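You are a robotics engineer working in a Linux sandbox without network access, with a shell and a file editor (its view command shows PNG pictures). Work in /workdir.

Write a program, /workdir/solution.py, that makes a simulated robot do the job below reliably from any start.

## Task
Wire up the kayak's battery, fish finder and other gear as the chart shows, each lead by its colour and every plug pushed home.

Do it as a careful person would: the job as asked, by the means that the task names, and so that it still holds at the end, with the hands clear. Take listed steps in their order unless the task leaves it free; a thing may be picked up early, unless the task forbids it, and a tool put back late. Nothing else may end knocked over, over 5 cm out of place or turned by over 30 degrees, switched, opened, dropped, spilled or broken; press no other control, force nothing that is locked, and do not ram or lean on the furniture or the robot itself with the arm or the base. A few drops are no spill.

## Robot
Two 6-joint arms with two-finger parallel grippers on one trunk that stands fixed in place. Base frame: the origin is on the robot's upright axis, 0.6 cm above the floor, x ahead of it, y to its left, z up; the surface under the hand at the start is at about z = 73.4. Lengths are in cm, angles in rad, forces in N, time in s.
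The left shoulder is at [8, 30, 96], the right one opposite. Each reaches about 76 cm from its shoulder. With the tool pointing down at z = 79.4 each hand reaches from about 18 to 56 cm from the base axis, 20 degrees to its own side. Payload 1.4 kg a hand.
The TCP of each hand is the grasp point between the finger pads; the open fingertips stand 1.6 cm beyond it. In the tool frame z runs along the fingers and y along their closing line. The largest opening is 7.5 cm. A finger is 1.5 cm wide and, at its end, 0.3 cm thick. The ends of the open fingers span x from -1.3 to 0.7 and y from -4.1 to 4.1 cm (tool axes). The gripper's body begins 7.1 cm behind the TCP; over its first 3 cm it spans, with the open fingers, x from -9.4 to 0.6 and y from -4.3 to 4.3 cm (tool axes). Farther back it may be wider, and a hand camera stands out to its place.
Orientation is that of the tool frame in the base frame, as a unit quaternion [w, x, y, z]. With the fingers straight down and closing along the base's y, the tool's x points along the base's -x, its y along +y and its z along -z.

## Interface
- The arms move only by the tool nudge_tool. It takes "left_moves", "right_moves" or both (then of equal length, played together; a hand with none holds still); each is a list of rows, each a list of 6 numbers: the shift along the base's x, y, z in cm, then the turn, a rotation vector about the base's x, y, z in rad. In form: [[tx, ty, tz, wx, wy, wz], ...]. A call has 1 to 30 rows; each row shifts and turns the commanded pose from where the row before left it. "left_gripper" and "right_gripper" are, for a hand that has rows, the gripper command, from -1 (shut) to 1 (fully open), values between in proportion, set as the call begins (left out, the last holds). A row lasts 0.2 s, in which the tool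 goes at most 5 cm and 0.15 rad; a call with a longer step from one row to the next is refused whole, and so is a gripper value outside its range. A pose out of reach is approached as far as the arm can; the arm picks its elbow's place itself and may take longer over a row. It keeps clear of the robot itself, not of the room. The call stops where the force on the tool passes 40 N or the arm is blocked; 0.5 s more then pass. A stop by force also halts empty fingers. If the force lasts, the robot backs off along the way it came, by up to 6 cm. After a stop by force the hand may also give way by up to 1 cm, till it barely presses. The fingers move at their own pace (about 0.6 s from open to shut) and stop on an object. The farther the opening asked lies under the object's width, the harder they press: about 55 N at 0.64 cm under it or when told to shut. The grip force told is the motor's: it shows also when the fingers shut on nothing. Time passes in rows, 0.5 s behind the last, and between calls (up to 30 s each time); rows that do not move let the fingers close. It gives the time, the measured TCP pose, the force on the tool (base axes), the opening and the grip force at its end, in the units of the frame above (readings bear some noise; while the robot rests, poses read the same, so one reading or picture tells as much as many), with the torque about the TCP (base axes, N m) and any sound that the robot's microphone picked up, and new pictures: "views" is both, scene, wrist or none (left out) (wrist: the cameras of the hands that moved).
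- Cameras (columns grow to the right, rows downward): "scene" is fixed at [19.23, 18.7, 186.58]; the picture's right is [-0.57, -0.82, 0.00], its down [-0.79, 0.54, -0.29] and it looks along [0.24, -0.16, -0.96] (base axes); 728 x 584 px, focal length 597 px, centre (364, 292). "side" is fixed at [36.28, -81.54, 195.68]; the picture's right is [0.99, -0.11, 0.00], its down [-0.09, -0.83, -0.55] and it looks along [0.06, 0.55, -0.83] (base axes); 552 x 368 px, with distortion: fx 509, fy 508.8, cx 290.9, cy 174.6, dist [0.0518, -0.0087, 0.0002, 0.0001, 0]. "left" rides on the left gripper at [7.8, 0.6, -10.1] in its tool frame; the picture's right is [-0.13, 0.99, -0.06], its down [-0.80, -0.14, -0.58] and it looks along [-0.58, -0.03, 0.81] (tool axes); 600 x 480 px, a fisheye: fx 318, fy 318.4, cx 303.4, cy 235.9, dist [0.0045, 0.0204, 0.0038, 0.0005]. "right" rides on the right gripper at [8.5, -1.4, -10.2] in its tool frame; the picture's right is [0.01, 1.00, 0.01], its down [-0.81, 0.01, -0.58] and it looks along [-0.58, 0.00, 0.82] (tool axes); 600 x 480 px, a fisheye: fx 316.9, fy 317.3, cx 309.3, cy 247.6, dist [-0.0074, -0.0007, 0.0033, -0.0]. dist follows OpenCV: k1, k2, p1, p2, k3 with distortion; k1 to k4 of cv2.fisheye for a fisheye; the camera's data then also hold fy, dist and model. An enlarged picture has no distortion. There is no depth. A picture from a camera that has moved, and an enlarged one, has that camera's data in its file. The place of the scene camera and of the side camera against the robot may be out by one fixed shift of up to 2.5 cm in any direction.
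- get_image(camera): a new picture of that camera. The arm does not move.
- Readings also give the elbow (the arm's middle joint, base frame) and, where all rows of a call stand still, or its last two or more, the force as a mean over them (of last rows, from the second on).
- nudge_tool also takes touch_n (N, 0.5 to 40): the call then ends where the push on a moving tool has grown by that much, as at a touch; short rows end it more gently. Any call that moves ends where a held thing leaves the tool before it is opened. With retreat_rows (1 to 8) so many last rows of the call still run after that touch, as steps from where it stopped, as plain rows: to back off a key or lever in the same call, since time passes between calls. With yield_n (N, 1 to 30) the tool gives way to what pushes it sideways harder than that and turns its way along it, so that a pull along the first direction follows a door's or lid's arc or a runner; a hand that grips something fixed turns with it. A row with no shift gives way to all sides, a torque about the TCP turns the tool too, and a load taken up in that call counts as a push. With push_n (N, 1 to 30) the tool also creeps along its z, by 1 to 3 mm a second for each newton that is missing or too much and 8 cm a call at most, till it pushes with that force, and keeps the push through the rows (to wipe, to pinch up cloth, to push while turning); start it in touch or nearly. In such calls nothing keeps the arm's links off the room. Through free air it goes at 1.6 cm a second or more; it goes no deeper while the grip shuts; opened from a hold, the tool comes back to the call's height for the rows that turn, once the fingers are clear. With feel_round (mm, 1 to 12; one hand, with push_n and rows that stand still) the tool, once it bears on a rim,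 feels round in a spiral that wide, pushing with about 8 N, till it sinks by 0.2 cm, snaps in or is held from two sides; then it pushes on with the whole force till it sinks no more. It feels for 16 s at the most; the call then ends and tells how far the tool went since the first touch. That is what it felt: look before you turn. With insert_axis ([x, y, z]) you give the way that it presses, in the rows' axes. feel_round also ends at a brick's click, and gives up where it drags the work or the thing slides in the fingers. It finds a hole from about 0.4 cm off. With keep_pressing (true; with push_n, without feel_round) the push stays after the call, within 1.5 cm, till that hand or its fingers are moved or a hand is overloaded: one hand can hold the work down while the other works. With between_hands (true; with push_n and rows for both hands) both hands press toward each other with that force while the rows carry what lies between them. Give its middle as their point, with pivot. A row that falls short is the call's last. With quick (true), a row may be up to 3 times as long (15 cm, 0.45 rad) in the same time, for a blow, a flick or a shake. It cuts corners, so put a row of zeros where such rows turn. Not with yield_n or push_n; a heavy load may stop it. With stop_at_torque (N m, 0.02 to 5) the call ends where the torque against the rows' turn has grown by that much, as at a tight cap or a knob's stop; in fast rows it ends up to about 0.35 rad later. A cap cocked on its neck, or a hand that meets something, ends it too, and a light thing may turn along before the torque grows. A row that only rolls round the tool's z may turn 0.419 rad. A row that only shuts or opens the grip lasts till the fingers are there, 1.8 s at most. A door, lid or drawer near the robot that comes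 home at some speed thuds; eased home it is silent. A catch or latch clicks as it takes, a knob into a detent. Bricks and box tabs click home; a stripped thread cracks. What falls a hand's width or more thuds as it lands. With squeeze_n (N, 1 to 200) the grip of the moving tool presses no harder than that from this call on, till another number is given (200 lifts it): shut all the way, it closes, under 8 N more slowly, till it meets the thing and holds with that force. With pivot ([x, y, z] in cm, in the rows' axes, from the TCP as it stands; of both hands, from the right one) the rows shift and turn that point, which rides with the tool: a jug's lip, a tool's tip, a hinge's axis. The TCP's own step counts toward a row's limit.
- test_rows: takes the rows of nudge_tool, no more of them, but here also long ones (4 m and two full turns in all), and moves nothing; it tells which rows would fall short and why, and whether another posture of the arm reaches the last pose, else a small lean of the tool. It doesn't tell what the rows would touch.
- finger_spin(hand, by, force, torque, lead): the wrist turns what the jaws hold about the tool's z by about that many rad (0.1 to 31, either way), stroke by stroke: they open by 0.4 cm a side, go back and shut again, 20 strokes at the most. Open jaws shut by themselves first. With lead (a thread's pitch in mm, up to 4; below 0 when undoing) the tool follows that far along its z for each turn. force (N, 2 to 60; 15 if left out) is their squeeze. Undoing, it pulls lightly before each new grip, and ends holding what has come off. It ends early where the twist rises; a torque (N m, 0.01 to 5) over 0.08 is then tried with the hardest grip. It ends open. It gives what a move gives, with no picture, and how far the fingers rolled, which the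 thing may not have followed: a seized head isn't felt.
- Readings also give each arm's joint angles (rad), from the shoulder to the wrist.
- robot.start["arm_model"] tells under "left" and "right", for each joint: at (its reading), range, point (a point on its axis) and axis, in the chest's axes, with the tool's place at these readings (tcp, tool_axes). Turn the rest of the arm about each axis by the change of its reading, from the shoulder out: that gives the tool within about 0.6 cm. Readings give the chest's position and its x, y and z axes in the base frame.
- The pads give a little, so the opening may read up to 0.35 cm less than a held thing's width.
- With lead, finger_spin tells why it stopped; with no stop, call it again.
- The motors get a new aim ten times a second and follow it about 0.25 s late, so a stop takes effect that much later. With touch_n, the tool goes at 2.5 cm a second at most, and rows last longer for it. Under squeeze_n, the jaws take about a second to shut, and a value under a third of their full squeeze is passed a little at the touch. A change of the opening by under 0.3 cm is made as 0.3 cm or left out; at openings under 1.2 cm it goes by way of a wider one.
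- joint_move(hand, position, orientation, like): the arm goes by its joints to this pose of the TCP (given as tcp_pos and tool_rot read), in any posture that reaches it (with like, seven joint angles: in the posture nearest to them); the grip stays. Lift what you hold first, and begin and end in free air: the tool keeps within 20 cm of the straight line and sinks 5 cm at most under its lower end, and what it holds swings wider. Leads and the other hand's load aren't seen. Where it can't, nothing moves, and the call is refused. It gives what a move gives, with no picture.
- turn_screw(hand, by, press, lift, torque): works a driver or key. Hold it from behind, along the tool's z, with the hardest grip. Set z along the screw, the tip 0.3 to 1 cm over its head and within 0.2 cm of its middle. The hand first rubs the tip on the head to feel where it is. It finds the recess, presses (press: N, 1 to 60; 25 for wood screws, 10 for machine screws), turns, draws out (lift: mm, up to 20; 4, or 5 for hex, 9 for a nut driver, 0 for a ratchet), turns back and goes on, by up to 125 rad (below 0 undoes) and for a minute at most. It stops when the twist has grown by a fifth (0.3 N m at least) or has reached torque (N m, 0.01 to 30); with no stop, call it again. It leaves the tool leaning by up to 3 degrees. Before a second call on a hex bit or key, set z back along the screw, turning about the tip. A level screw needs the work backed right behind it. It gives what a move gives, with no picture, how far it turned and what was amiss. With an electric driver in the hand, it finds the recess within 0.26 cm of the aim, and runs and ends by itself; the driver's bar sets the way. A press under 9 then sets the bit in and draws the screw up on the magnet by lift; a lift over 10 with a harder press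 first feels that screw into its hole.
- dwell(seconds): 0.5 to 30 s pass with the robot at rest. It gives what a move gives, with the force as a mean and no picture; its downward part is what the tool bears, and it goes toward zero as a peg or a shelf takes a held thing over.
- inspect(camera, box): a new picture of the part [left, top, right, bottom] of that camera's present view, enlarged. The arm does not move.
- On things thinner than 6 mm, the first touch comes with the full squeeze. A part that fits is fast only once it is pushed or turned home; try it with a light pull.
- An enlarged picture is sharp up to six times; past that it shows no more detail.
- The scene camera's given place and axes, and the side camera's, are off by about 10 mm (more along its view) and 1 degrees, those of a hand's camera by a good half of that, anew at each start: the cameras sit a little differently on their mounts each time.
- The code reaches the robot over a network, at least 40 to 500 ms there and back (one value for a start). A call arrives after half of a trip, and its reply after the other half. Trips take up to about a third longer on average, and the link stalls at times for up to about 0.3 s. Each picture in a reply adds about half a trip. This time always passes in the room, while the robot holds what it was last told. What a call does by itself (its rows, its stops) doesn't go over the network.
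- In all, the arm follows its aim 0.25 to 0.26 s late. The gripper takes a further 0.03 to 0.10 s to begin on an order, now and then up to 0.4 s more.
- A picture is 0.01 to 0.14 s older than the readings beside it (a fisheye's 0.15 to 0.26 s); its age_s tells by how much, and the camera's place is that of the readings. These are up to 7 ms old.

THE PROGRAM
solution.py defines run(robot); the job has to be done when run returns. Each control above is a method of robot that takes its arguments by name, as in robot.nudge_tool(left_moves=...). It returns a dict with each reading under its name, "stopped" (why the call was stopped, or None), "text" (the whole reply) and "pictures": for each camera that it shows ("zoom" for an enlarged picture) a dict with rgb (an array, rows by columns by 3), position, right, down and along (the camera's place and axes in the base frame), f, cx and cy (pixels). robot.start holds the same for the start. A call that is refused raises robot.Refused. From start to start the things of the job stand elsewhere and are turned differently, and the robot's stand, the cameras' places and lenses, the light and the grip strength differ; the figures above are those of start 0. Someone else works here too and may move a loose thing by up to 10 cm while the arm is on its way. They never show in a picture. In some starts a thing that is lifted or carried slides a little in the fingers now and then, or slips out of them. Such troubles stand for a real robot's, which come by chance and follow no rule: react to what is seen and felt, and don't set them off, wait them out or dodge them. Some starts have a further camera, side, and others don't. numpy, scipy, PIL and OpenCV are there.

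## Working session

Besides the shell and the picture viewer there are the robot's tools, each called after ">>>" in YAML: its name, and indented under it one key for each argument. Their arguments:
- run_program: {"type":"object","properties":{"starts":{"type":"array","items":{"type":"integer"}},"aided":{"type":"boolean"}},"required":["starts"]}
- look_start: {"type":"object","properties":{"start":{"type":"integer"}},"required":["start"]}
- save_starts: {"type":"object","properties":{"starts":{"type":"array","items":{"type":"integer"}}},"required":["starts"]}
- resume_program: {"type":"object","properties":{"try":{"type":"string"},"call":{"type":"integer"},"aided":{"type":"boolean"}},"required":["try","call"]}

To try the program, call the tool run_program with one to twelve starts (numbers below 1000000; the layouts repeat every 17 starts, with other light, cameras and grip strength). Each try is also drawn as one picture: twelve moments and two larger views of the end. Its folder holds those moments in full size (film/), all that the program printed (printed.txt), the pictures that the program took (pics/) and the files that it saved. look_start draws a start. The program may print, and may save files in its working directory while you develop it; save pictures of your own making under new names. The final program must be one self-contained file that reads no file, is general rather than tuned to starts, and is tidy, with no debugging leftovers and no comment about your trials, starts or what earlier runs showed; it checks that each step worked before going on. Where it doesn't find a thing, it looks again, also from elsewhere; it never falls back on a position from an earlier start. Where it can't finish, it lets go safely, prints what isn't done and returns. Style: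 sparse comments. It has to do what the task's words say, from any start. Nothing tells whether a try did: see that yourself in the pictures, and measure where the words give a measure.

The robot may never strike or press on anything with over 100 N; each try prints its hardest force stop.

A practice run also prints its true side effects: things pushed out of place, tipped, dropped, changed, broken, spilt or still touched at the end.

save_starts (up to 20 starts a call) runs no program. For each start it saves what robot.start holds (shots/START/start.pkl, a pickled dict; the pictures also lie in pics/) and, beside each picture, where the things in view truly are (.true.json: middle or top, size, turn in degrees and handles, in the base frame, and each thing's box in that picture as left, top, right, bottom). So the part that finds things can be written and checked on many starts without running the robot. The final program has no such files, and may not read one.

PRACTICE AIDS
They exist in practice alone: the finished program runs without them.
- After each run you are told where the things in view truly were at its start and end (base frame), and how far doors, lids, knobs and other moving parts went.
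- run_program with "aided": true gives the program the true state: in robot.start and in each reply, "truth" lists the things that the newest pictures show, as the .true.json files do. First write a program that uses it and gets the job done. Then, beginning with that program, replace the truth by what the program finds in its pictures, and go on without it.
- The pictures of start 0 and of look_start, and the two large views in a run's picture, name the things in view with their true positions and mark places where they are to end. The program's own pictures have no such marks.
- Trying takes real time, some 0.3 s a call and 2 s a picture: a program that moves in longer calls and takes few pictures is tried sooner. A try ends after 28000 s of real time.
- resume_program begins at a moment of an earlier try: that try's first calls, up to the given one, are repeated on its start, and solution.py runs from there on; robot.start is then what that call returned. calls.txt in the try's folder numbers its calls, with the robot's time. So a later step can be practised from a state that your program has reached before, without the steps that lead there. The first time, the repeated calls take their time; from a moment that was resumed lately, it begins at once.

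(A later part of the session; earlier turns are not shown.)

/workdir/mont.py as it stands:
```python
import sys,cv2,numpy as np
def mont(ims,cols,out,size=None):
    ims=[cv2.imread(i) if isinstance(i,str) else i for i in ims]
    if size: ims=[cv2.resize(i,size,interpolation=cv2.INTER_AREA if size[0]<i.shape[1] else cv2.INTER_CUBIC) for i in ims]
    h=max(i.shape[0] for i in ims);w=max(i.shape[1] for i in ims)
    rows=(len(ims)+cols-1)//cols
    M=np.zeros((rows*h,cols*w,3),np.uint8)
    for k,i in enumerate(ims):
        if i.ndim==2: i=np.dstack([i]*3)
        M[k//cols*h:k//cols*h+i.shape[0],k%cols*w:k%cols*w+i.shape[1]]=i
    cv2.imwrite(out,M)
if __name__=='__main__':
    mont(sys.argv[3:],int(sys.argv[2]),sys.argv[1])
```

>>> run_program:
  starts: [0]
  aided: true

```text
start 0: the program ran to its end; ended at 13 s after 12 calls; force stops 0; side effects: none; picture: runs/002_start0/film.png
truly, at the start (base frame, cm): white lead middle [32.9, -9.7, 73.6]; white plug middle [31.4, 19.4, 74.1], turned -4.0 degrees; white plug middle [40.8, -38.2, 74.1], turned -11.0 degrees; blue lead middle [44.2, -19.4, 73.7]; blue plug middle [44.4, 1.1, 74.1], turned 11.0 degrees; blue plug middle [42.5, -39.6, 74.1], turned -156.0 degrees; yellow lead middle [43.6, 24.0, 73.9]; yellow plug middle [48.4, 39.8, 74.1], turned -112.0 degrees; yellow plug middle [40.0, 7.9, 74.1], turned -18.0 degrees; green lead middle [46.0, -29.3, 73.9]; green plug middle [46.6, -14.4, 74.1], turned -102.0 degrees; green plug middle [48.2, -44.0, 74.1], turned -109.0 degrees; red lead middle [44.3, 31.5, 73.7]; red plug middle [42.8, 47.8, 74.1], turned -84.0 degrees; red plug middle [47.8, 15.4, 74.1], turned 6.0 degrees; kayak battery middle [58.0, 7.6, 82.0], turned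 -85.0 degrees
truly, at the end (base frame, cm): white lead middle [32.9, -9.7, 73.6]; white plug middle [31.4, 19.4, 74.1], turned -4.0 degrees; white plug middle [40.8, -38.2, 74.1], turned -11.0 degrees; blue lead middle [44.2, -19.4, 73.7]; blue plug middle [44.4, 1.1, 74.1], turned 11.0 degrees; blue plug middle [42.5, -39.6, 74.1], turned -156.0 degrees; yellow lead middle [43.6, 24.0, 73.9]; yellow plug middle [48.4, 39.8, 74.1], turned -112.0 degrees; yellow plug middle [40.0, 7.9, 74.1], turned -18.0 degrees; green lead middle [46.0, -29.3, 73.9]; green plug middle [46.6, -14.4, 74.1], turned -102.0 degrees; green plug middle [48.2, -44.0, 74.1], turned -109.0 degrees; red lead middle [44.3, 31.5, 73.7]; red plug middle [42.8, 47.8, 74.1], turned -84.0 degrees; red plug middle [47.8, 15.4, 74.1], turned 6.0 degrees; kayak battery middle [58.0, 7.6, 82.0], turned -85.0 degrees
 the last pose from here)', 'left hand would fall short': 'row 1, 2 (row 1: the arm would meet the other arm; short by 22.1 cm and 0.0 rad; no clear posture reaches the last pose from here)', 'truth': [{'name': 'white lead', 'centre': [32.9, -9.7, 73.6], 'corners': [[31.0, 17.4, 74.1], [40.5, -36.2, 74.1], [40.5, -36.2, 74.1], [31.0, 17.4, 74.1]], 'top_z': 74.1}, {'name': 'white plug', 'centre': [31.4, 19.4, 74.1], 'size': [1.4, 1.4, 4.5], 'yaw': -4.0, 'tilt': 90, 'foot_top_z': [73.4, 74.8]}, {'name': 'white plug', 'centre': [40.8, -38.2, 74.1], 'size': [1.4, 1.4, 4.5], 'yaw': -11.0, 'tilt': 90, 'foot_top_z': [73.4, 74.8]}, {'name': 'blue lead', 'centre': [44.2, -19.4, 73.7], 'corners': [[42.9, -37.6, 74.1], [42.9, -37.6, 74.1], [44.3, -1.0, 74.1], [44.3, -1.0, 74.1]], 'top_z': 74.1}, {'name': 'blue plug', 'centre': [44.4, 1.1, 74.1], 'size': [1.4, 1.4, 4.5], 'yaw': 11.0, 'tilt': 90, 'foot_top_z':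 [73.4, 74.8]}, {'name': 'blue plug', 'centre': [42.5, -39.6, 74.1], 'size': [1.4, 1.4, 4.5], 'yaw': -156.0, 'tilt': 90, 'foot_top_z': [73.4, 74.8]}, {'name': 'yellow lead', 'centre': [43.6, 24.0, 73.9], 'corners': [[40.4, 9.9, 74.1], [40.4, 9.9, 74.1], [47.8, 37.8, 74.1], [47.8, 37.8, 74.1]], 'top_z': 74.1}, {'name': 'yellow plug', 'centre': [48.4, 39.8, 74.1], 'size': [1.4, 1.4, 4.5], 'yaw': -112.0, 'tilt': 89, 'foot_top_z': [73.3, 74.8]}, {'name': 'yellow plug', 'centre': [40.0, 7.9, 74.1], 'size': [1.4, 1.4, 4.5], 'yaw': -18.0, 'tilt': 90, 'foot_top_z': [73.4, 74.8]}, {'name': 'green lead', 'centre': [46.0, -29.3, 73.9], 'corners': [[46.2, -16.4, 74.2], [47.5, -42.1, 74.1], [47.5, -42.1, 74.1], [46.2, -16.4, 74.2]], 'top_z': 74.3}, {'name': 'green plug', 'centre': [46.6, -14.4, 74.1], 'size': [1.4, 1.4, 4.5], 'yaw': -102.0, 'tilt': 88, 'foot_top_z': [73.3, 74.9]}, {'name': 'green plug', 'centre': [48.2, -44.0, 74.1], 'size': [1.4, 1.4, 4.5], 'yaw': -109.0, 'tilt': 90, 'foot_top_z': [73.4, 74.8]}, {'name': 'red lead', 'centre': [44.3, 31.5, 73.7], 'corners': [[43.0, 45.8, 74.1], [47.2, 17.4, 74.1], [47.2, 17.4, 74.1], [43.0, 45.8, 74.1]], 'top_z': 74.1}, {'name': 'red plug', 'centre': [42.8, 47.8, 74.1], 'size': [1.4, 1.4, 4.5], 'yaw': -84.0, 'tilt': 90, 'foot_top_z': [73.4, 74.8]}, {'name': 'red plug', 'centre': [47.8, 15.4, 74.1], 'size': [1.4, 1.4, 4.5], 'yaw': 6.0, 'tilt': 90, 'foot_top_z': [73.4, 74.8]}, {'name': 'kayak battery', 'centre': [58.0, 7.6, 82.0], 'size': [22.2, 13.7, 17.3], 'yaw': -85.0, 'tilt': 0, 'foot_top_z': [73.4, 90.7]}], 'pictures': {}}
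```

```bash
cd /workdir/runs/002_start0; ls . pics film; cat calls.txt | cut -c1-200; cut -c1-400 printed.txt | grep -v -e chest -e elbow
```

```text
.:
calls.txt
film
film.png
pics
printed.txt
solution.py

film:
00_0s.png
01_0s.png
02_3s.png
03_3s.png
04_3s.png
05_3s.png
06_11s.png
07_11s.png
08_11s.png
09_11s.png
10_13s.png
11_13s.png

pics:
000_left.json
000_left.png
000_right.json
000_right.png
000_scene.json
000_scene.png
000_side.json
000_side.png
001_zoom.json
001_zoom.png
002_zoom.json
002_zoom.png
003_left.json
003_left.png
003_right.json
003_right.png
003_scene.json
003_scene.png
004_zoom.json
004_zoom.png
005_zoom.json
005_zoom.png
006_left.json
006_left.png
007_zoom.json
007_zoom.png
008_left.json
008_left.png
008_right.json
008_right.png
008_scene.json
008_scene.png
009_zoom.json
009_zoom.png
010_zoom.json
010_zoom.png
011_zoom.json
011_zoom.png
1 0.2 s inspect
2 0.7 s inspect
3 2.9 s nudge_tool
4 3.7 s inspect
5 4.2 s inspect
6 6.8 s nudge_tool
7 7.2 s inspect
8 10.6 s nudge_tool
9 11.3 s inspect
10 11.8 s inspect
11 12.3 s inspect
12 12.8 s test_rows
/workdir/runs/002_start0 ['.link', 'solution.py', 'printed.txt', 'pics']
3.30 times; it has an f, cx and cy of its own
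{'position': array([ 31.13, -31.49,  98.64]), 'right': array([-0.0084,  0.9999, -0.0108]), 'down': array([0.813 , 0.0132, 0.582 ]), 'along': array([ 0.5821, -0.0039, -0.8131]), 'f': 1045.1, 'cx': 562.9, 'cy': 502.9, 'age_s': 0.235} (600, 600, 3)
CMD {'left': [36, 30, 90], 'right': [36, -22, 90]}
clock: 2.9
left_tcp_pos: [36.13, 29.96, 89.88]
left_tool_rot: [0.296, 0.002, 0.955, 0.002]
left_force: [1.5, -0.9, -0.1]
left_torque: [0.03, 0.06, -0.06]
left_grip_width: 7.5
left_grip_force: 0.0
left_joint angles: [0.003, -0.192, 0.0, 2.4, 0.335, 1.574, -0.002]
right_tcp_pos: [36.18, -22.0, 89.97]
right_tool_rot: [0.294, -0.002, 0.956, 0.004]
right_force: [1.8, 0.4, 1.0]
right_torque: [-0.03, 0.03, 0.0]
right_grip_width: 7.5
right_grip_force: 0.0
right_joint angles: [0.311, -0.138, 0.0, 2.344, 0.36, 1.733, 0.258]
left joints allow a turn about the tool's z of: [2.094, -2.094]
right joints allow a turn about the tool's z of: [1.745, -2.443]
CMD {'left': [36, 7, 90]}
clock: 6.8
left_tcp_pos: [36.03, 7.16, 90.04]
left_tool_rot: [0.343, 0.002, 0.939, -0.005]
left_force: [-1.1, 2.4, -0.6]
left_torque: [-0.07, 0.0, -0.04]
left_grip_width: 7.5
left_grip_force: 0.1
left_joint angles: [0.785, 0.122, 0.0, 2.108, 0.367, 2.035, 0.649]
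right_tcp_pos: [36.17, -21.99, 89.97]
right_tool_rot: [0.293, -0.002, 0.956, 0.004]
right_force: [1.5, 0.4, 0.6]
right_torque: [-0.01, 0.03, 0.01]
right_grip_width: 7.5
right_grip_force: 0.0
right_joint angles: [0.311, -0.136, 0.0, 2.344, 0.36, 1.733, 0.257]
left joints allow a turn about the tool's z of: [2.793, -1.396]
CMD {'left': [40, 7, 84], 'right': [36, -22, 92]}
clock: 10.6
left_tcp_pos: [39.54, 7.27, 83.95]
left_tool_rot: [0.301, 0.001, 0.954, 0.004]
left_force: [-2.0, 0.5, 0.3]
left_torque: [0.03, 0.03, 0.02]
left_grip_width: 1.5
left_grip_force: 0.0
left_joint angles: [0.691, 0.365, 0.0, 2.037, 0.251, 1.951, 0.595]
right_tcp_pos: [35.82, -21.99, 91.9]
right_tool_rot: [0.289, -0.595, 0.71, 0.242]
right_force: [-2.4, 0.6, -0.2]
right_torque: [0.02, -0.04, -0.03]
right_grip_width: 7.5
right_grip_force: 0.1
right_joint angles: [-0.01, 0.049, 0.0, 2.093, 0.84, 0.812, -1.342]
left joints allow a turn about the tool's z of: [2.793, -1.396]
right joints allow a turn about the tool's z of: [3.665, -0.698]
{'position': array([ 19.23,  18.7 , 186.58]), 'right': array([-0.5671, -0.8237,  0.    ]), 'down': array([-0.7888,  0.5431, -0.2879]), 'along': array([ 0.2371, -0.1633, -0.9577]), 'f': 2180.1, 'cx': 542.9, 'cy': 408.8, 'age_s': 0.038} (584, 728, 3)
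{'stopped': None, 'text': 'left hand would fall short: row 1, 2 (row 1: the arm would meet the other arm; short by 22.1 cm and 0.0 rad; no clear posture reaches the last pose from here)', 'left hand would fall short': 'row 1, 2 (row 1: the arm would meet the other arm; short by 22.1 cm and 0.0 rad; no clear posture reaches the last pose from here)', 'truth': [{'name': 'white lead', 'centre': [32.9
```

View /workdir/runs/002_start0/film.png

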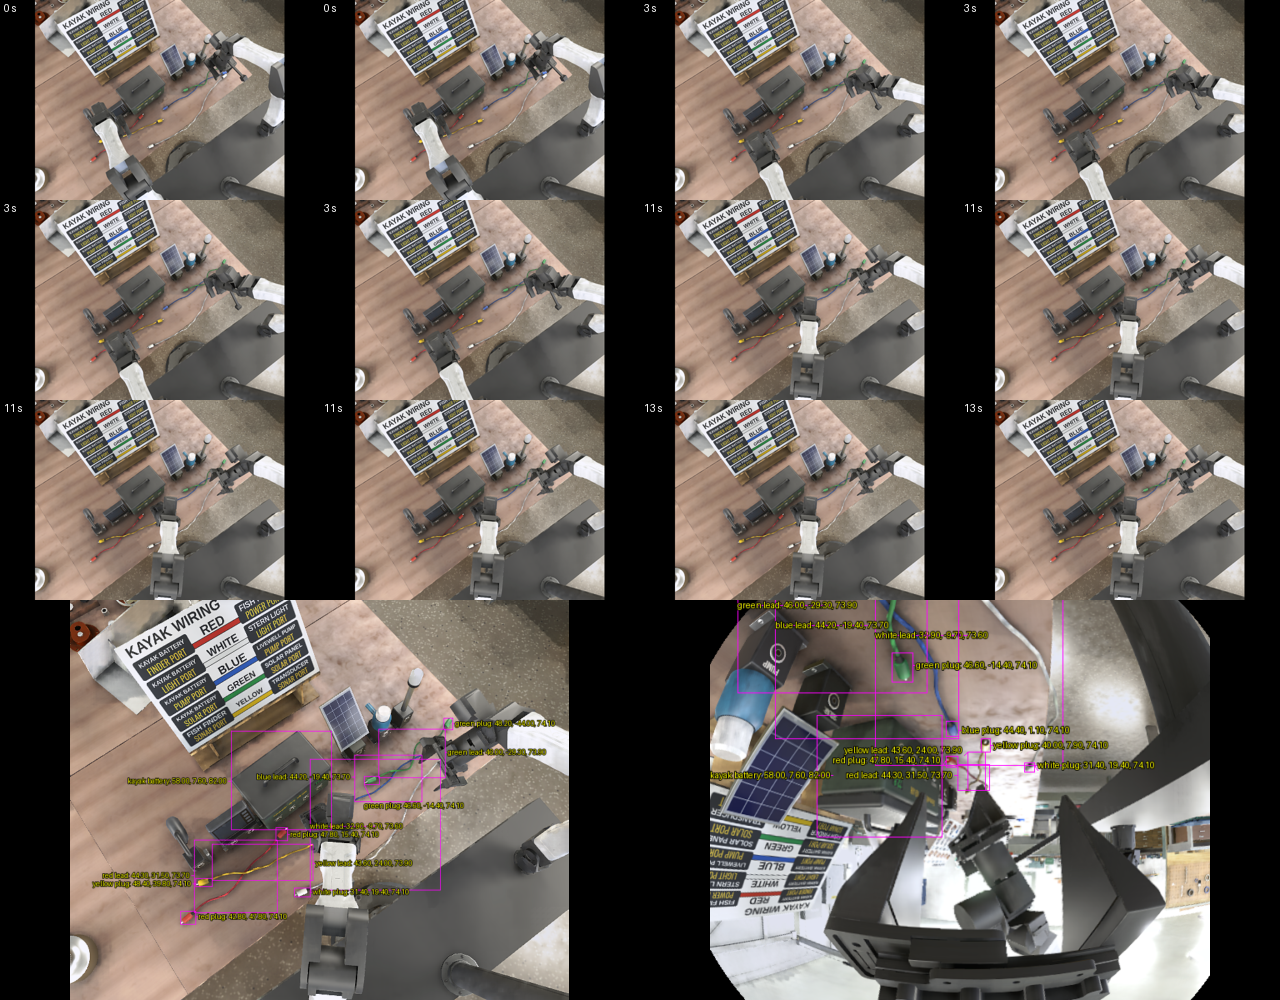

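```bash
cd /workdir; cat >> mont.py <<'E'
E
python3 -c "
from mont import *
P='runs/002_start0/pics/'
r=lambda n:cv2.imread(P+n+'.png')[::-1,::-1]
mont([r(n) for n in ['001_zoom','002_zoom','004_zoom','005_zoom','007_zoom','009_zoom']],3,'tmp/a.jpg')
mont([r(n) for n in ['003_left','006_left','003_right','008_left','008_right','010_zoom']],3,'tmp/b.jpg')
"; cat runs/002_start0/pics/00{1,2,7}_zoom.json
```

```text
{"position": [31.13, -31.49, 98.64], "right": [-0.0084, 0.9999, -0.0108], "down": [0.813, 0.0132, 0.582], "along": [0.5821, -0.0039, -0.8131], "f": 1045.1, "cx": 562.9, "cy": 502.9, "age_s": 0.235}{"position": [31.13, -31.49, 98.64], "right": [-0.0084, 0.9999, -0.0108], "down": [0.813, 0.0132, 0.5821], "along": [0.5821, -0.0039, -0.8131], "f": 1056.6, "cx": 179.7, "cy": -22.6, "age_s": 0.205}{"position": [23.54, 7.84, 92.76], "right": [0.0697, 0.9902, 0.1216], "down": [0.2419, -0.1351, 0.9608], "along": [0.9678, -0.0376, -0.2488], "f": 551.8, "cx": 307.7, "cy": 334.6, "age_s": 0.197}
```

View /workdir/tmp/a.jpg

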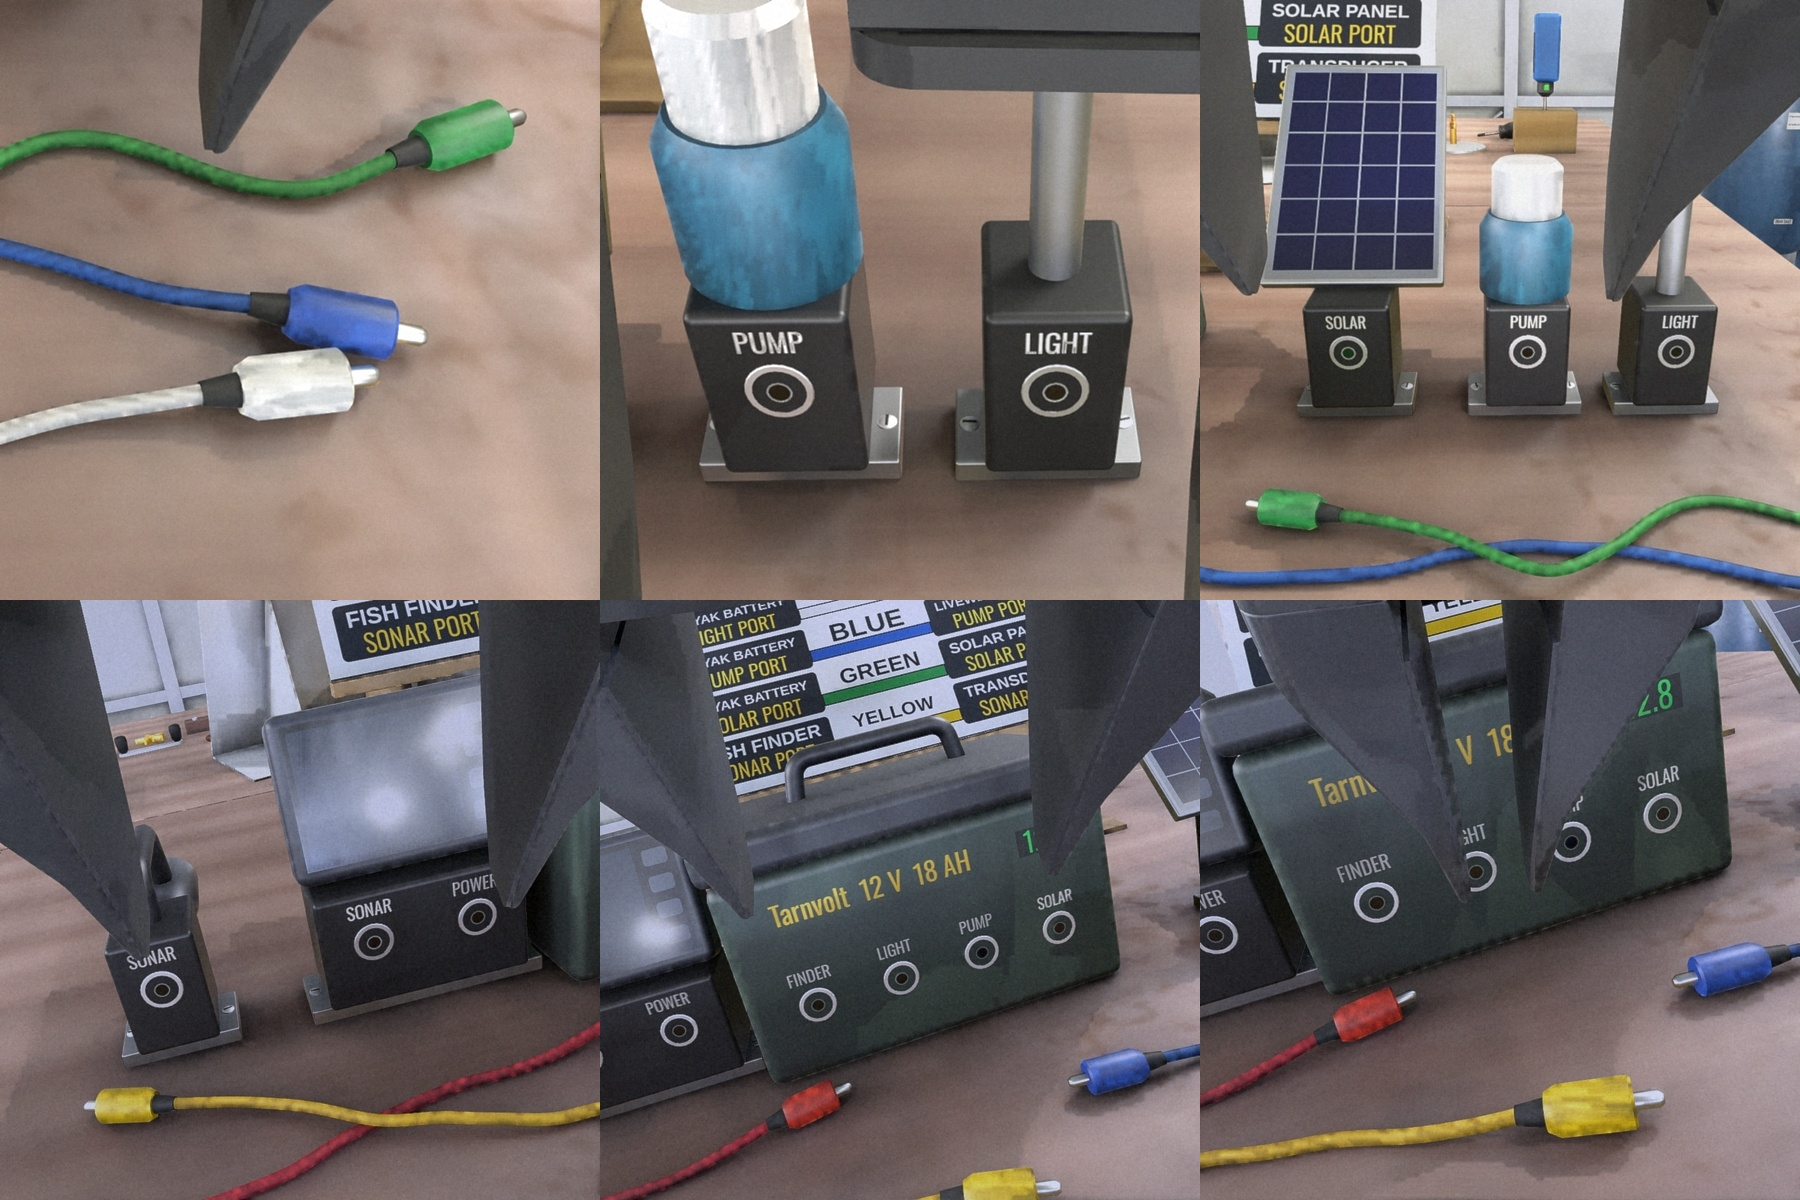

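View /workdir/tmp/b.jpg

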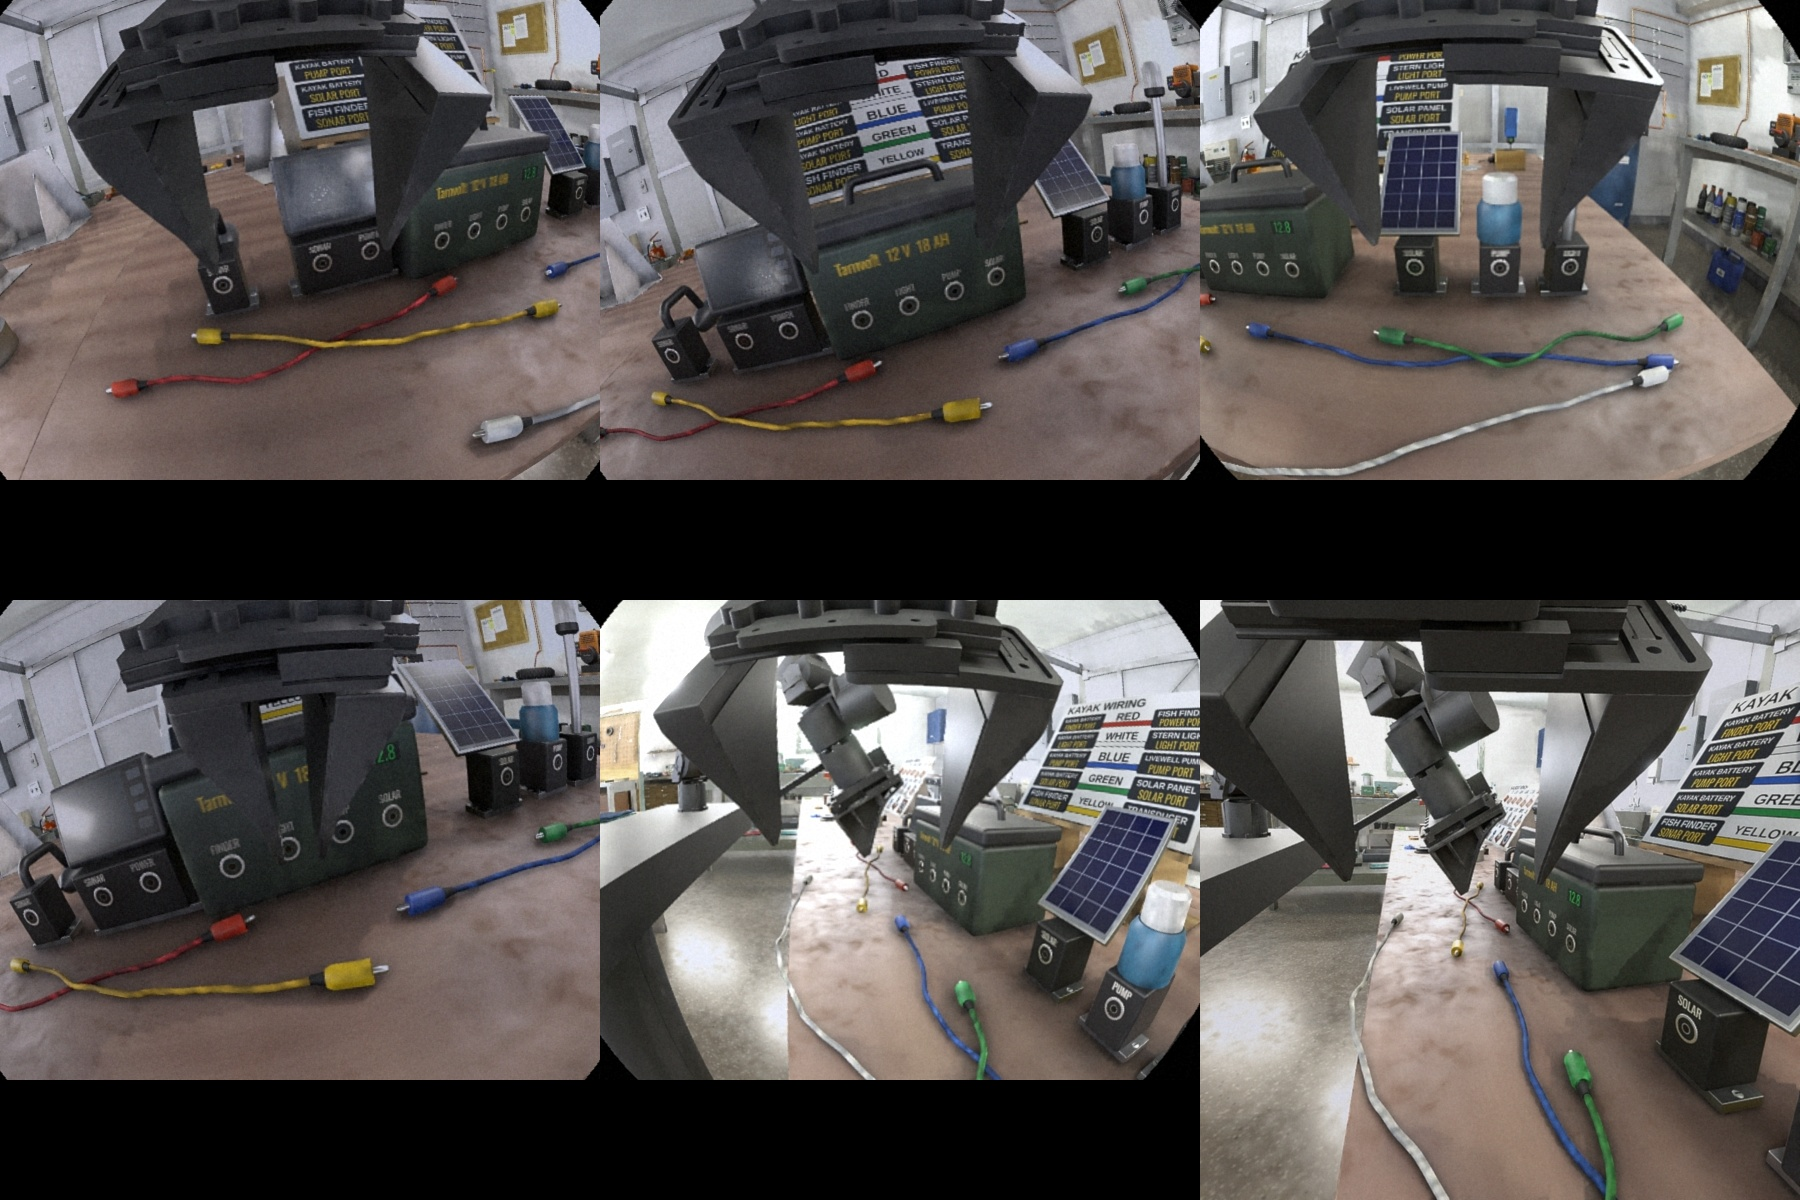

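```bash
cd /workdir; mkdir -p src; cat > src/x0.py <<'E'
import numpy as np, pickle, os, cv2, time
from scipy.spatial.transform import Rotation as Rot
np.set_printoptions(precision=2,suppress=True,linewidth=200)
DOWN=np.diag([-1.,1,-1])
def q2R(q): return Rot.from_quat([q[1],q[2],q[3],q[0]]).as_matrix()
def tool(yaw,tilt): return Rot.from_euler('z',yaw,degrees=True).as_matrix()@Rot.from_euler('y',-tilt,degrees=True).as_matrix()@DOWN
class X:
    def __init__(s,robot):
        s.r=robot; st=robot.start; s.last=st
        s.cmd={h:(np.array(st[h+'_tcp_pos']),q2R(st[h+'_tool_rot'])) for h in('left','right')}
    def rep(s,r,hs,tag=''):
        for h in hs:
            print(tag,h,'t',r['clock'],'cmd',s.cmd[h][0],'err',np.array(r[h+'_tcp_pos'])-s.cmd[h][0],np.degrees(Rot.from_matrix(q2R(r[h+'_tool_rot'])@s.cmd[h][1].T).as_rotvec()),'F',r[h+'_force'],'w',r[h+'_grip_width'],r[h+'_grip_force'],'q',r[h+'_joint angles'],r['stopped'],[(k,v) for k,v in r.items() if not k.startswith(('left','right','chest','text','pictures','truth','clock','stopped'))])
    def go(s,T,v=3,**kw):
        n=1;D={}
        for h,(p,R) in T.items():
            d=np.array(p)-s.cmd[h][0]; w=Rot.from_matrix(R@s.cmd[h][1].T).as_rotvec()
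            n=max(n,int(np.ceil(max(np.linalg.norm(d)/v,np.linalg.norm(w)/.12))));D[h]=np.r_[d,w]
            s.cmd[h]=(np.array(p,float),R)
        n=min(n,30)
        r=s.r.nudge_tool(**{h+'_moves':[list(D[h]/n)]*n for h in T},**kw)
        s.rep(r,T); s.last=r
        return r
    def by(s,h,d,**kw): return s.go({h:(s.cmd[h][0]+d,s.cmd[h][1])},**kw)
E
cat src/x0.py - > solution.py <<'E'
def run(robot):
    x=X(robot)
    x.go({'left':([30,28,92],tool(0,40)),'right':([30,-28,92],tool(0,40))},views='wrist')
    for h in ('left','right'):
        robot.inspect(camera=h,box=[100,60,320,280]); robot.inspect(camera=h,box=[280,60,500,280])
    x.go({'left':([33,6,92],tool(-10,40))},views='wrist')
    h='left';robot.inspect(camera=h,box=[100,60,320,280]); robot.inspect(camera=h,box=[280,60,500,280])
    x.go({'left':([18,55,100],tool(60,20)),'right':([18,-55,100],tool(-60,20))},views='both')
    c=robot.start['pictures']['scene']
    for y in (36,12,-12,-36):
        d=np.array([42,y,74])-c['position']; u=c['cx']+c['f']*(d@c['right'])/(d@c['along']); v=c['cy']+c['f']*(d@c['down'])/(d@c['along'])
        u=np.clip(u,120,728-120);v=np.clip(v,96,584-96)
        robot.inspect(camera='scene',box=[int(u-120),int(v-96),int(u+120),int(v+96)])
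    print(' '*3000)
E
```

```text
(no output)
```

>>> run_program:
  starts: [17,18,22,32,1000,54321]
  aided: true

```text
start 17: the program ran to its end; ended at 6 s after 13 calls; force stops 0; side effects: none; picture: runs/003_start17/film.png
truly, at the start (base frame, cm): white lead middle [32.9, -9.7, 73.6]; white plug middle [31.4, 19.4, 74.1], turned -4.0 degrees; white plug middle [40.8, -38.2, 74.1], turned -11.0 degrees; blue lead middle [44.2, -19.4, 73.7]; blue plug middle [44.4, 1.1, 74.1], turned 11.0 degrees; blue plug middle [42.5, -39.6, 74.1], turned -156.0 degrees; yellow lead middle [43.6, 24.0, 73.9]; yellow plug middle [48.4, 39.8, 74.1], turned -112.0 degrees; yellow plug middle [40.0, 7.9, 74.1], turned -18.0 degrees; green lead middle [46.0, -29.3, 73.9]; green plug middle [46.6, -14.4, 74.1], turned -102.0 degrees; green plug middle [48.2, -44.0, 74.1], turned -109.0 degrees; red lead middle [44.3, 31.5, 73.7]; red plug middle [42.8, 47.8, 74.1], turned -84.0 degrees; red plug middle [47.8, 15.4, 74.1], turned 6.0 degrees; kayak battery middle [58.0, 7.6, 82.0], turned -85.0 degrees
truly, at the end (base frame, cm): white lead middle [32.9, -9.7, 73.6]; white plug middle [31.4, 19.4, 74.1], turned -4.0 degrees; white plug middle [40.8, -38.2, 74.1], turned -11.0 degrees; blue lead middle [44.2, -19.4, 73.7]; blue plug middle [44.4, 1.1, 74.1], turned 11.0 degrees; blue plug middle [42.5, -39.6, 74.1], turned -156.0 degrees; yellow lead middle [43.6, 24.0, 73.9]; yellow plug middle [48.4, 39.8, 74.1], turned -112.0 degrees; yellow plug middle [40.0, 7.9, 74.1], turned -18.0 degrees; green lead middle [46.0, -29.3, 73.9]; green plug middle [46.6, -14.4, 74.1], turned -102.0 degrees; green plug middle [48.2, -44.0, 74.1],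 turned -109.0 degrees; red lead middle [44.3, 31.5, 73.7]; red plug middle [42.8, 47.8, 74.1], turned -84.0 degrees; red plug middle [47.8, 15.4, 74.1], turned 6.0 degrees; kayak battery middle [58.0, 7.6, 82.0], turned -85.0 degrees

start 18: the program ran to its end; ended at 12 s after 13 calls; force stops 0; side effects: none; picture: runs/003_start18/film.png
truly, at the start (base frame, cm): white lead middle [46.5, -6.8, 74.1]; white plug middle [47.5, 22.4, 74.6], turned -19.0 degrees; white plug middle [46.5, -35.9, 74.6], turned -4.0 degrees; blue lead middle [37.5, -20.6, 74.2]; blue plug middle [39.1, 0.0, 74.6], turned 108.0 degrees; blue plug middle [36.2, -41.2, 74.6], turned -58.0 degrees; yellow lead middle [54.7, 32.5, 74.2]; yellow plug middle [59.8, 48.3, 74.6], turned -56.0 degrees; yellow plug middle [49.6, 16.6, 74.6], turned -178.0 degrees; green lead middle [38.6, -24.4, 74.4]; green plug middle [41.0, -8.7, 74.6], turned -157.0 degrees; green plug middle [40.3, -40.4, 74.6], turned 16.0 degrees; red lead middle [45.4, 23.5, 74.2]; red plug middle [52.3, 38.1, 74.6], turned -141.0 degrees; red plug middle [40.8, 7.7, 74.6], turned 8.0 degrees; kayak battery middle [60.5, 3.0, 83.0], turned -111.0 degrees
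truly, at the end (base frame, cm): white lead middle [46.5, -6.8, 74.1]; white plug middle [47.5, 22.4, 74.6], turned -19.0 degrees; white plug middle [46.5, -35.9, 74.6], turned -4.0 degrees; blue lead middle [37.5, -20.6, 74.2]; blue plug middle [39.1, 0.0, 74.6], turned 108.0 degrees; blue plug middle [36.2, -41.2, 74.6], turned -58.0 degrees; yellow lead middle [54.7, 32.5, 74.2]; yellow plug middle [59.8, 48.3, 74.6], turned -56.0 degrees; yellow plug middle [49.6, 16.6, 74.6], turned -178.0 degrees; green lead middle [38.6, -24.4, 74.4]; green plug middle [41.0, -8.7, 74.6], turned -157.0 degrees; green plug middle [40.3, -40.4, 74.6], turned 16.0 degrees; red lead middle [45.4, 23.5, 74.2]; red plug middle [52.3, 38.1, 74.6], turned -141.0 degrees; red plug middle [40.8, 7.7, 74.6], turned 8.0 degrees; kayak battery middle [60.5, 3.0, 83.0], turned -111.0 degrees

start 22: the program ran to its end; ended at 14 s after 13 calls; force stops 0; side effects: none; picture: runs/003_start22/film.png
truly, at the start (base frame, cm): white lead middle [43.6, 7.7, 75.2]; white plug middle [40.5, 36.1, 75.4], turned 13.0 degrees; white plug middle [30.7, -13.6, 74.4], turned 163.0 degrees; blue lead middle [32.5, -12.4, 74.3]; blue plug middle [33.6, 6.8, 75.5], turned -23.0 degrees; blue plug middle [39.3, -31.2, 75.4], turned -149.0 degrees; yellow lead middle [31.7, 32.0, 75.0]; yellow plug middle [31.7, 47.2, 75.4], turned -21.0 degrees; yellow plug middle [40.5, 19.4, 75.4], turned -115.0 degrees; green lead middle [51.3, -16.2, 75.0]; green plug middle [45.9, -1.0, 75.4], turned 142.0 degrees; green plug middle [55.8, -31.6, 75.4], turned 173.0 degrees; red lead middle [47.8, 37.9, 75.0]; red plug middle [48.6, 54.5, 75.4], turned -132.0 degrees; red plug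 middle [48.6, 21.3, 75.4], turned -142.0 degrees; kayak battery middle [59.8, 14.5, 83.6], turned -90.0 degrees
truly, at the end (base frame, cm): white lead middle [43.6, 7.7, 75.2]; white plug middle [40.5, 36.1, 75.4], turned 13.0 degrees; white plug middle [30.7, -13.6, 74.4], turned 163.0 degrees; blue lead middle [32.5, -12.4, 74.3]; blue plug middle [33.6, 6.8, 75.5], turned -23.0 degrees; blue plug middle [39.3, -31.2, 75.4], turned -149.0 degrees; yellow lead middle [31.7, 32.0, 75.0]; yellow plug middle [31.7, 47.2, 75.4], turned -21.0 degrees; yellow plug middle [40.5, 19.4, 75.4], turned -115.0 degrees; green lead middle [51.3, -16.2, 75.0]; green plug middle [45.9, -1.0, 75.4], turned 142.0 degrees; green plug middle [55.8, -31.6, 75.4], turned 173.0 degrees; red lead middle [47.8, 37.9, 75.0]; red plug middle [48.6, 54.5, 75.4], turned -132.0 degrees; red plug middle [48.6, 21.3, 75.4], turned -142.0 degrees; kayak battery middle [59.8, 14.5, 83.6], turned -90.0 degrees

start 32: the program ran to its end; ended at 13 s after 13 calls; force stops 0; side effects: none; picture: runs/003_start32/film.png
truly, at the start (base frame, cm): white lead middle [27.9, 4.4, 74.4]; white plug middle [25.5, 33.9, 74.6], turned 4.0 degrees; white plug middle [24.1, -24.6, 74.6], turned 161.0 degrees; blue lead middle [33.1, -28.8, 74.2]; blue plug middle [35.2, -8.3, 74.5], turned -4.0 degrees; blue plug middle [31.1, -49.2, 74.5], turned 124.0 degrees; yellow lead middle [39.8, 27.7, 74.2]; yellow plug middle [35.5, 41.9, 74.5], turned -119.0 degrees; yellow plug middle [34.4, 13.0, 74.5], turned -119.0 degrees; green lead middle [34.1, -16.5, 74.4]; green plug middle [33.2, -1.6, 74.5], turned 87.0 degrees; green plug middle [29.4, -31.7, 74.6], turned -109.0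 degrees; red lead middle [27.0, 15.6, 74.5]; red plug middle [27.1, 31.8, 74.6], turned -71.0 degrees; red plug middle [26.4, -0.6, 74.6], turned -169.0 degrees; kayak battery middle [55.6, 0.8, 82.4], turned -64.0 degrees
truly, at the end (base frame, cm): white lead middle [27.9, 4.4, 74.4]; white plug middle [25.5, 33.9, 74.6], turned 4.0 degrees; white plug middle [24.1, -24.6, 74.6], turned 161.0 degrees; blue lead middle [33.1, -28.8, 74.2]; blue plug middle [35.2, -8.3, 74.5], turned -4.0 degrees; blue plug middle [31.1, -49.2, 74.5], turned 124.0 degrees; yellow lead middle [39.8, 27.7, 74.2]; yellow plug middle [35.5, 41.9, 74.5], turned -119.0 degrees; yellow plug middle [34.4, 13.0, 74.5], turned -119.0 degrees; green lead middle [34.1, -16.5, 74.4]; green plug middle [33.2, -1.6, 74.5], turned 87.0 degrees; green plug middle [29.4, -31.7, 74.6], turned -109.0 degrees; red lead middle [27.0, 15.6, 74.5]; red plug middle [27.1, 31.8, 74.6], turned -71.0 degrees; red plug middle [26.4, -0.6, 74.6], turned -169.0 degrees; kayak battery middle [55.6, 0.8, 82.4], turned -64.0 degrees

start 1000: the program ran to its end; ended at 7 s after 13 calls; force stops 0; side effects: none; picture: runs/003_start1000/film.png
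truly, at the start (base frame, cm): white lead middle [41.6, -6.7, 75.1]; white plug middle [49.0, 22.4, 75.4], turned -105.0 degrees; white plug middle [35.5, -36.1, 75.4], turned -102.0 degrees; blue lead middle [37.0, -23.0, 75.2]; blue plug middle [35.4, -2.5, 75.3], turned -3.0 degrees; blue plug middle [38.2, -43.4, 75.3], turned -176.0 degrees; yellow lead middle [40.4, 31.5, 75.0]; yellow plug middle [42.2, 48.0, 75.3], turned -53.0 degrees; yellow plug middle [37.2, 15.3, 75.3], turned -166.0 degrees; green lead middle [47.2, -29.4, 75.0]; green plug middle [46.1, -13.5, 75.3], turned -76.0 degrees; green plug middle [47.6, -45.5, 75.3], turned 87.0 degrees; red lead middle [47.0, 22.0, 75.0]; red plug middle [44.8, 38.4, 75.3], turned -103.0 degrees; red plug middle [46.6, 5.5, 75.3], turned -34.0 degrees; kayak battery middle [58.4, 3.2, 83.4], turned -74.0 degrees
truly, at the end (base frame, cm): white lead middle [41.6, -6.7, 75.1]; white plug middle [49.0, 22.4, 75.4], turned -105.0 degrees; white plug middle [35.5, -36.1, 75.4], turned -102.0 degrees; blue lead middle [37.0, -23.0, 75.2]; blue plug middle [35.4, -2.5, 75.3], turned -3.0 degrees; blue plug middle [38.2, -43.4, 75.3], turned -176.0 degrees; yellow lead middle [40.4, 31.5, 75.0]; yellow plug middle [42.2, 48.0, 75.3], turned -53.0 degrees; yellow plug middle [37.2, 15.3, 75.3], turned -166.0 degrees; green lead middle [47.2, -29.4, 75.0]; green plug middle [46.1, -13.5, 75.3], turned -76.0 degrees; green plug middle [47.6, -45.5, 75.3], turned 87.0 degrees; red lead middle [47.0, 22.0, 75.0]; red plug middle [44.8, 38.4, 75.3], turned -103.0 degrees; red plug middle [46.6, 5.5, 75.3], turned -34.0 degrees; kayak battery middle [58.4, 3.2, 83.4], turned -74.0 degrees

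start 54321: the program ran to its end; ended at 9 s after 13 calls; force stops 0; side effects: none; picture: runs/003_start54321/film.png
truly, at the start (base frame, cm): white lead middle [37.9, -18.0, 74.5]; white plug middle [44.7, 7.6, 74.9], turned 13.0 degrees; white plug middle [35.5, -45.6, 74.9], turned -9.0 degrees; blue lead middle [47.9, -27.1, 74.5]; blue plug middle [43.6, -8.5, 74.9], turned 106.0 degrees; blue plug middle [48.2, -47.6, 74.9], turned -177.0 degrees; yellow lead middle [30.8, 21.0, 74.5]; yellow plug middle [33.6, 37.3, 74.9], turned -38.0 degrees; yellow plug middle [29.4, 4.5, 74.9], turned -150.0 degrees; green lead middle [36.9, -37.0, 74.8]; green plug middle [36.8, -21.1, 75.0], turned -98.0 degrees; green plug middle [39.3, -52.8, 74.9], turned 27.0 degrees; red lead middle [38.1, 15.8, 74.5]; red plug middle [43.5, 31.3, 74.9], turned -22.0 degrees; red plug middle [31.7, 0.6, 74.9], turned -69.0 degrees; kayak battery middle [54.4, -3.7, 82.9], turned -74.0 degrees
truly, at the end (base frame, cm): white lead middle [37.9, -18.0, 74.5]; white plug middle [44.7, 7.6, 74.9], turned 13.0 degrees; white plug middle [35.5, -45.6, 74.9], turned -9.0 degrees; blue lead middle [47.9, -27.1, 74.5]; blue plug middle [43.6, -8.5, 74.9], turned 106.0 degrees; blue plug middle [48.2, -47.6, 74.9], turned -177.0 degrees; yellow lead middle [30.8, 21.0, 74.5]; yellow plug middle [33.6, 37.3, 74.9], turned -38.0 degrees; yellow plug middle [29.4, 4.5, 74.9], turned -150.0 degrees; green lead middle [36.9, -37.0, 74.8]; green plug middle [36.8, -21.1, 75.0], turned -98.0 degrees; green plug middle [39.3, -52.8, 74.9], turned 27.0 degrees; red lead middle [38.1, 15.8, 74.5]; red plug middle [43.5, 31.3, 74.9], turned -22.0 degrees; red plug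 middle [31.7, 0.6, 74.9], turned -69.0 degrees; kayak battery middle [54.4, -3.7, 82.9], turned -74.0 degrees
```

```bash
cd /workdir; python3 -c "
from mont import *
L=[]
for s in (18,22,32,1000):
    P=f'runs/003_start{s}/pics/'
    r=lambda n:cv2.imread(P+n+'.png')[::-1,::-1]
    L+=[r(n) for n in ['001_left','006_left','001_right']]
mont(L,3,'tmp/a.jpg')
P='runs/003_start32/pics/'
mont([P+n+'.png' for n in ['009_scene','010_zoom','011_zoom','012_zoom','013_zoom']]+['runs/003_start22/pics/012_zoom.png'],3,'tmp/b.jpg')
"; cat runs/003_start22/printed.txt | cut -c1-250; ls -la --time-style=full-iso runs/003*/printed.txt runs/003*/solution.py
```

```text
 left t 1.9 cmd [30. 28. 92.] err [ 0.04 -0.06  0.16] [-0.15  0.48  0.07] F [0.7, 0.6, 1.2] w 7.5 0.1 q [0.119, -0.581, 0.0, 2.574, 0.464, 1.646, 0.093] None []
 right t 1.9 cmd [ 30. -28.  92.] err [ 0.12 -0.03  0.17] [-0.04  0.48  0.11] F [1.5, -1.3, 1.2] w 7.5 0.0 q [0.117, -0.578, 0.0, 2.571, 0.464, 1.644, 0.087] None []
 left t 7.4 cmd [33.  6. 92.] err [0.21 0.19 0.14] [-0.21  0.2  -0.46] F [-1.4, 1.1, -0.3] w 7.5 0.1 q [0.843, 0.01, 0.0, 2.143, 0.403, 1.974, 0.541] None []
 left t 10.4 cmd [ 18.  55. 100.] err [ 12.98 -41.22  -6.48] [  7.39 -16.78 -57.98] F [1.3, -1.4, -0.2] w 7.5 0.1 q [0.71, -0.232, 0.0, 2.281, 0.557, 1.967, 0.635] None []
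 right t 10.4 cmd [ 18. -55. 100.] err [10.01 22.95 -7.08] [ -8.96 -14.88  50.03] F [-1.9, -0.4, -2.1] w 7.5 0.1 q [-0.084, -0.646, 0.0, 2.548, 0.599, 1.604, 0.077] None []
                                                                                                                                                                                                                                                          
-rw-r--r-- 1 agent agent 3823 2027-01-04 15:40:52.073992486 +0000 runs/003_start1000/printed.txt
-rw-r--r-- 1 agent agent 2396 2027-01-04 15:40:37.172788465 +0000 runs/003_start1000/solution.py
-rw-r--r-- 1 agent agent 3818 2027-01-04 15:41:08.281993078 +0000 runs/003_start17/printed.txt
-rw-r--r-- 1 agent agent 2396 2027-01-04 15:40:55.011273791 +0000 runs/003_start17/solution.py
-rw-r--r-- 1 agent agent 3835 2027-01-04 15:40:55.769992621 +0000 runs/003_start18/printed.txt
-rw-r--r-- 1 agent agent 2396 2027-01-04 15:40:38.405839831 +0000 runs/003_start18/solution.py
-rw-r--r-- 1 agent agent 3831 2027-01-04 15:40:57.681992691 +0000 runs/003_start22/printed.txt
-rw-r--r-- 1 agent agent 2396 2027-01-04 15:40:38.759832510 +0000 runs/003_start22/solution.py
-rw-r--r-- 1 agent agent 3831 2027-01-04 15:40:57.669992690 +0000 runs/003_start32/printed.txt
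-rw-r--r-- 1 agent agent 2396 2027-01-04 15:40:39.072857071 +0000 runs/003_start32/solution.py
-rw-r--r-- 1 agent agent 3828 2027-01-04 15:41:25.089993693 +0000 runs/003_start54321/printed.txt
-rw-r--r-- 1 agent agent 2396 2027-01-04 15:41:10.353555847 +0000 runs/003_start54321/solution.py[ WARN:0@0.134] global loadsave.cpp:275 findDecoder imread_('runs/003_start32/pics/009_scene.png'): can't open/read file: check file path/integrity
[ WARN:0@0.134] global loadsave.cpp:275 findDecoder imread_('runs/003_start32/pics/010_zoom.png'): can't open/read file: check file path/integrity
Traceback (most recent call last):
  File "<string>", line 10, in <module>
    mont([P+n+'.png' for n in ['009_scene','010_zoom','011_zoom','012_zoom','013_zoom']]+['runs/003_start22/pics/012_zoom.png'],3,'tmp/b.jpg')
    ~~~~^^^^^^^^^^^^^^^^^^^^^^^^^^^^^^^^^^^^^^^^^^^^^^^^^^^^^^^^^^^^^^^^^^^^^^^^^^^^^^^^^^^^^^^^^^^^^^^^^^^^^^^^^^^^^^^^^^^^^^^^^^^^^^^^^^^^^^
  File "/workdir/mont.py", line 5, in mont
    h=max(i.shape[0] for i in ims);w=max(i.shape[1] for i in ims)
  File "/workdir/mont.py", line 5, in <genexpr>
    h=max(i.shape[0] for i in ims);w=max(i.shape[1] for i in ims)
          ^^^^^^^
AttributeError: 'NoneType' object has no attribute 'shape'
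```

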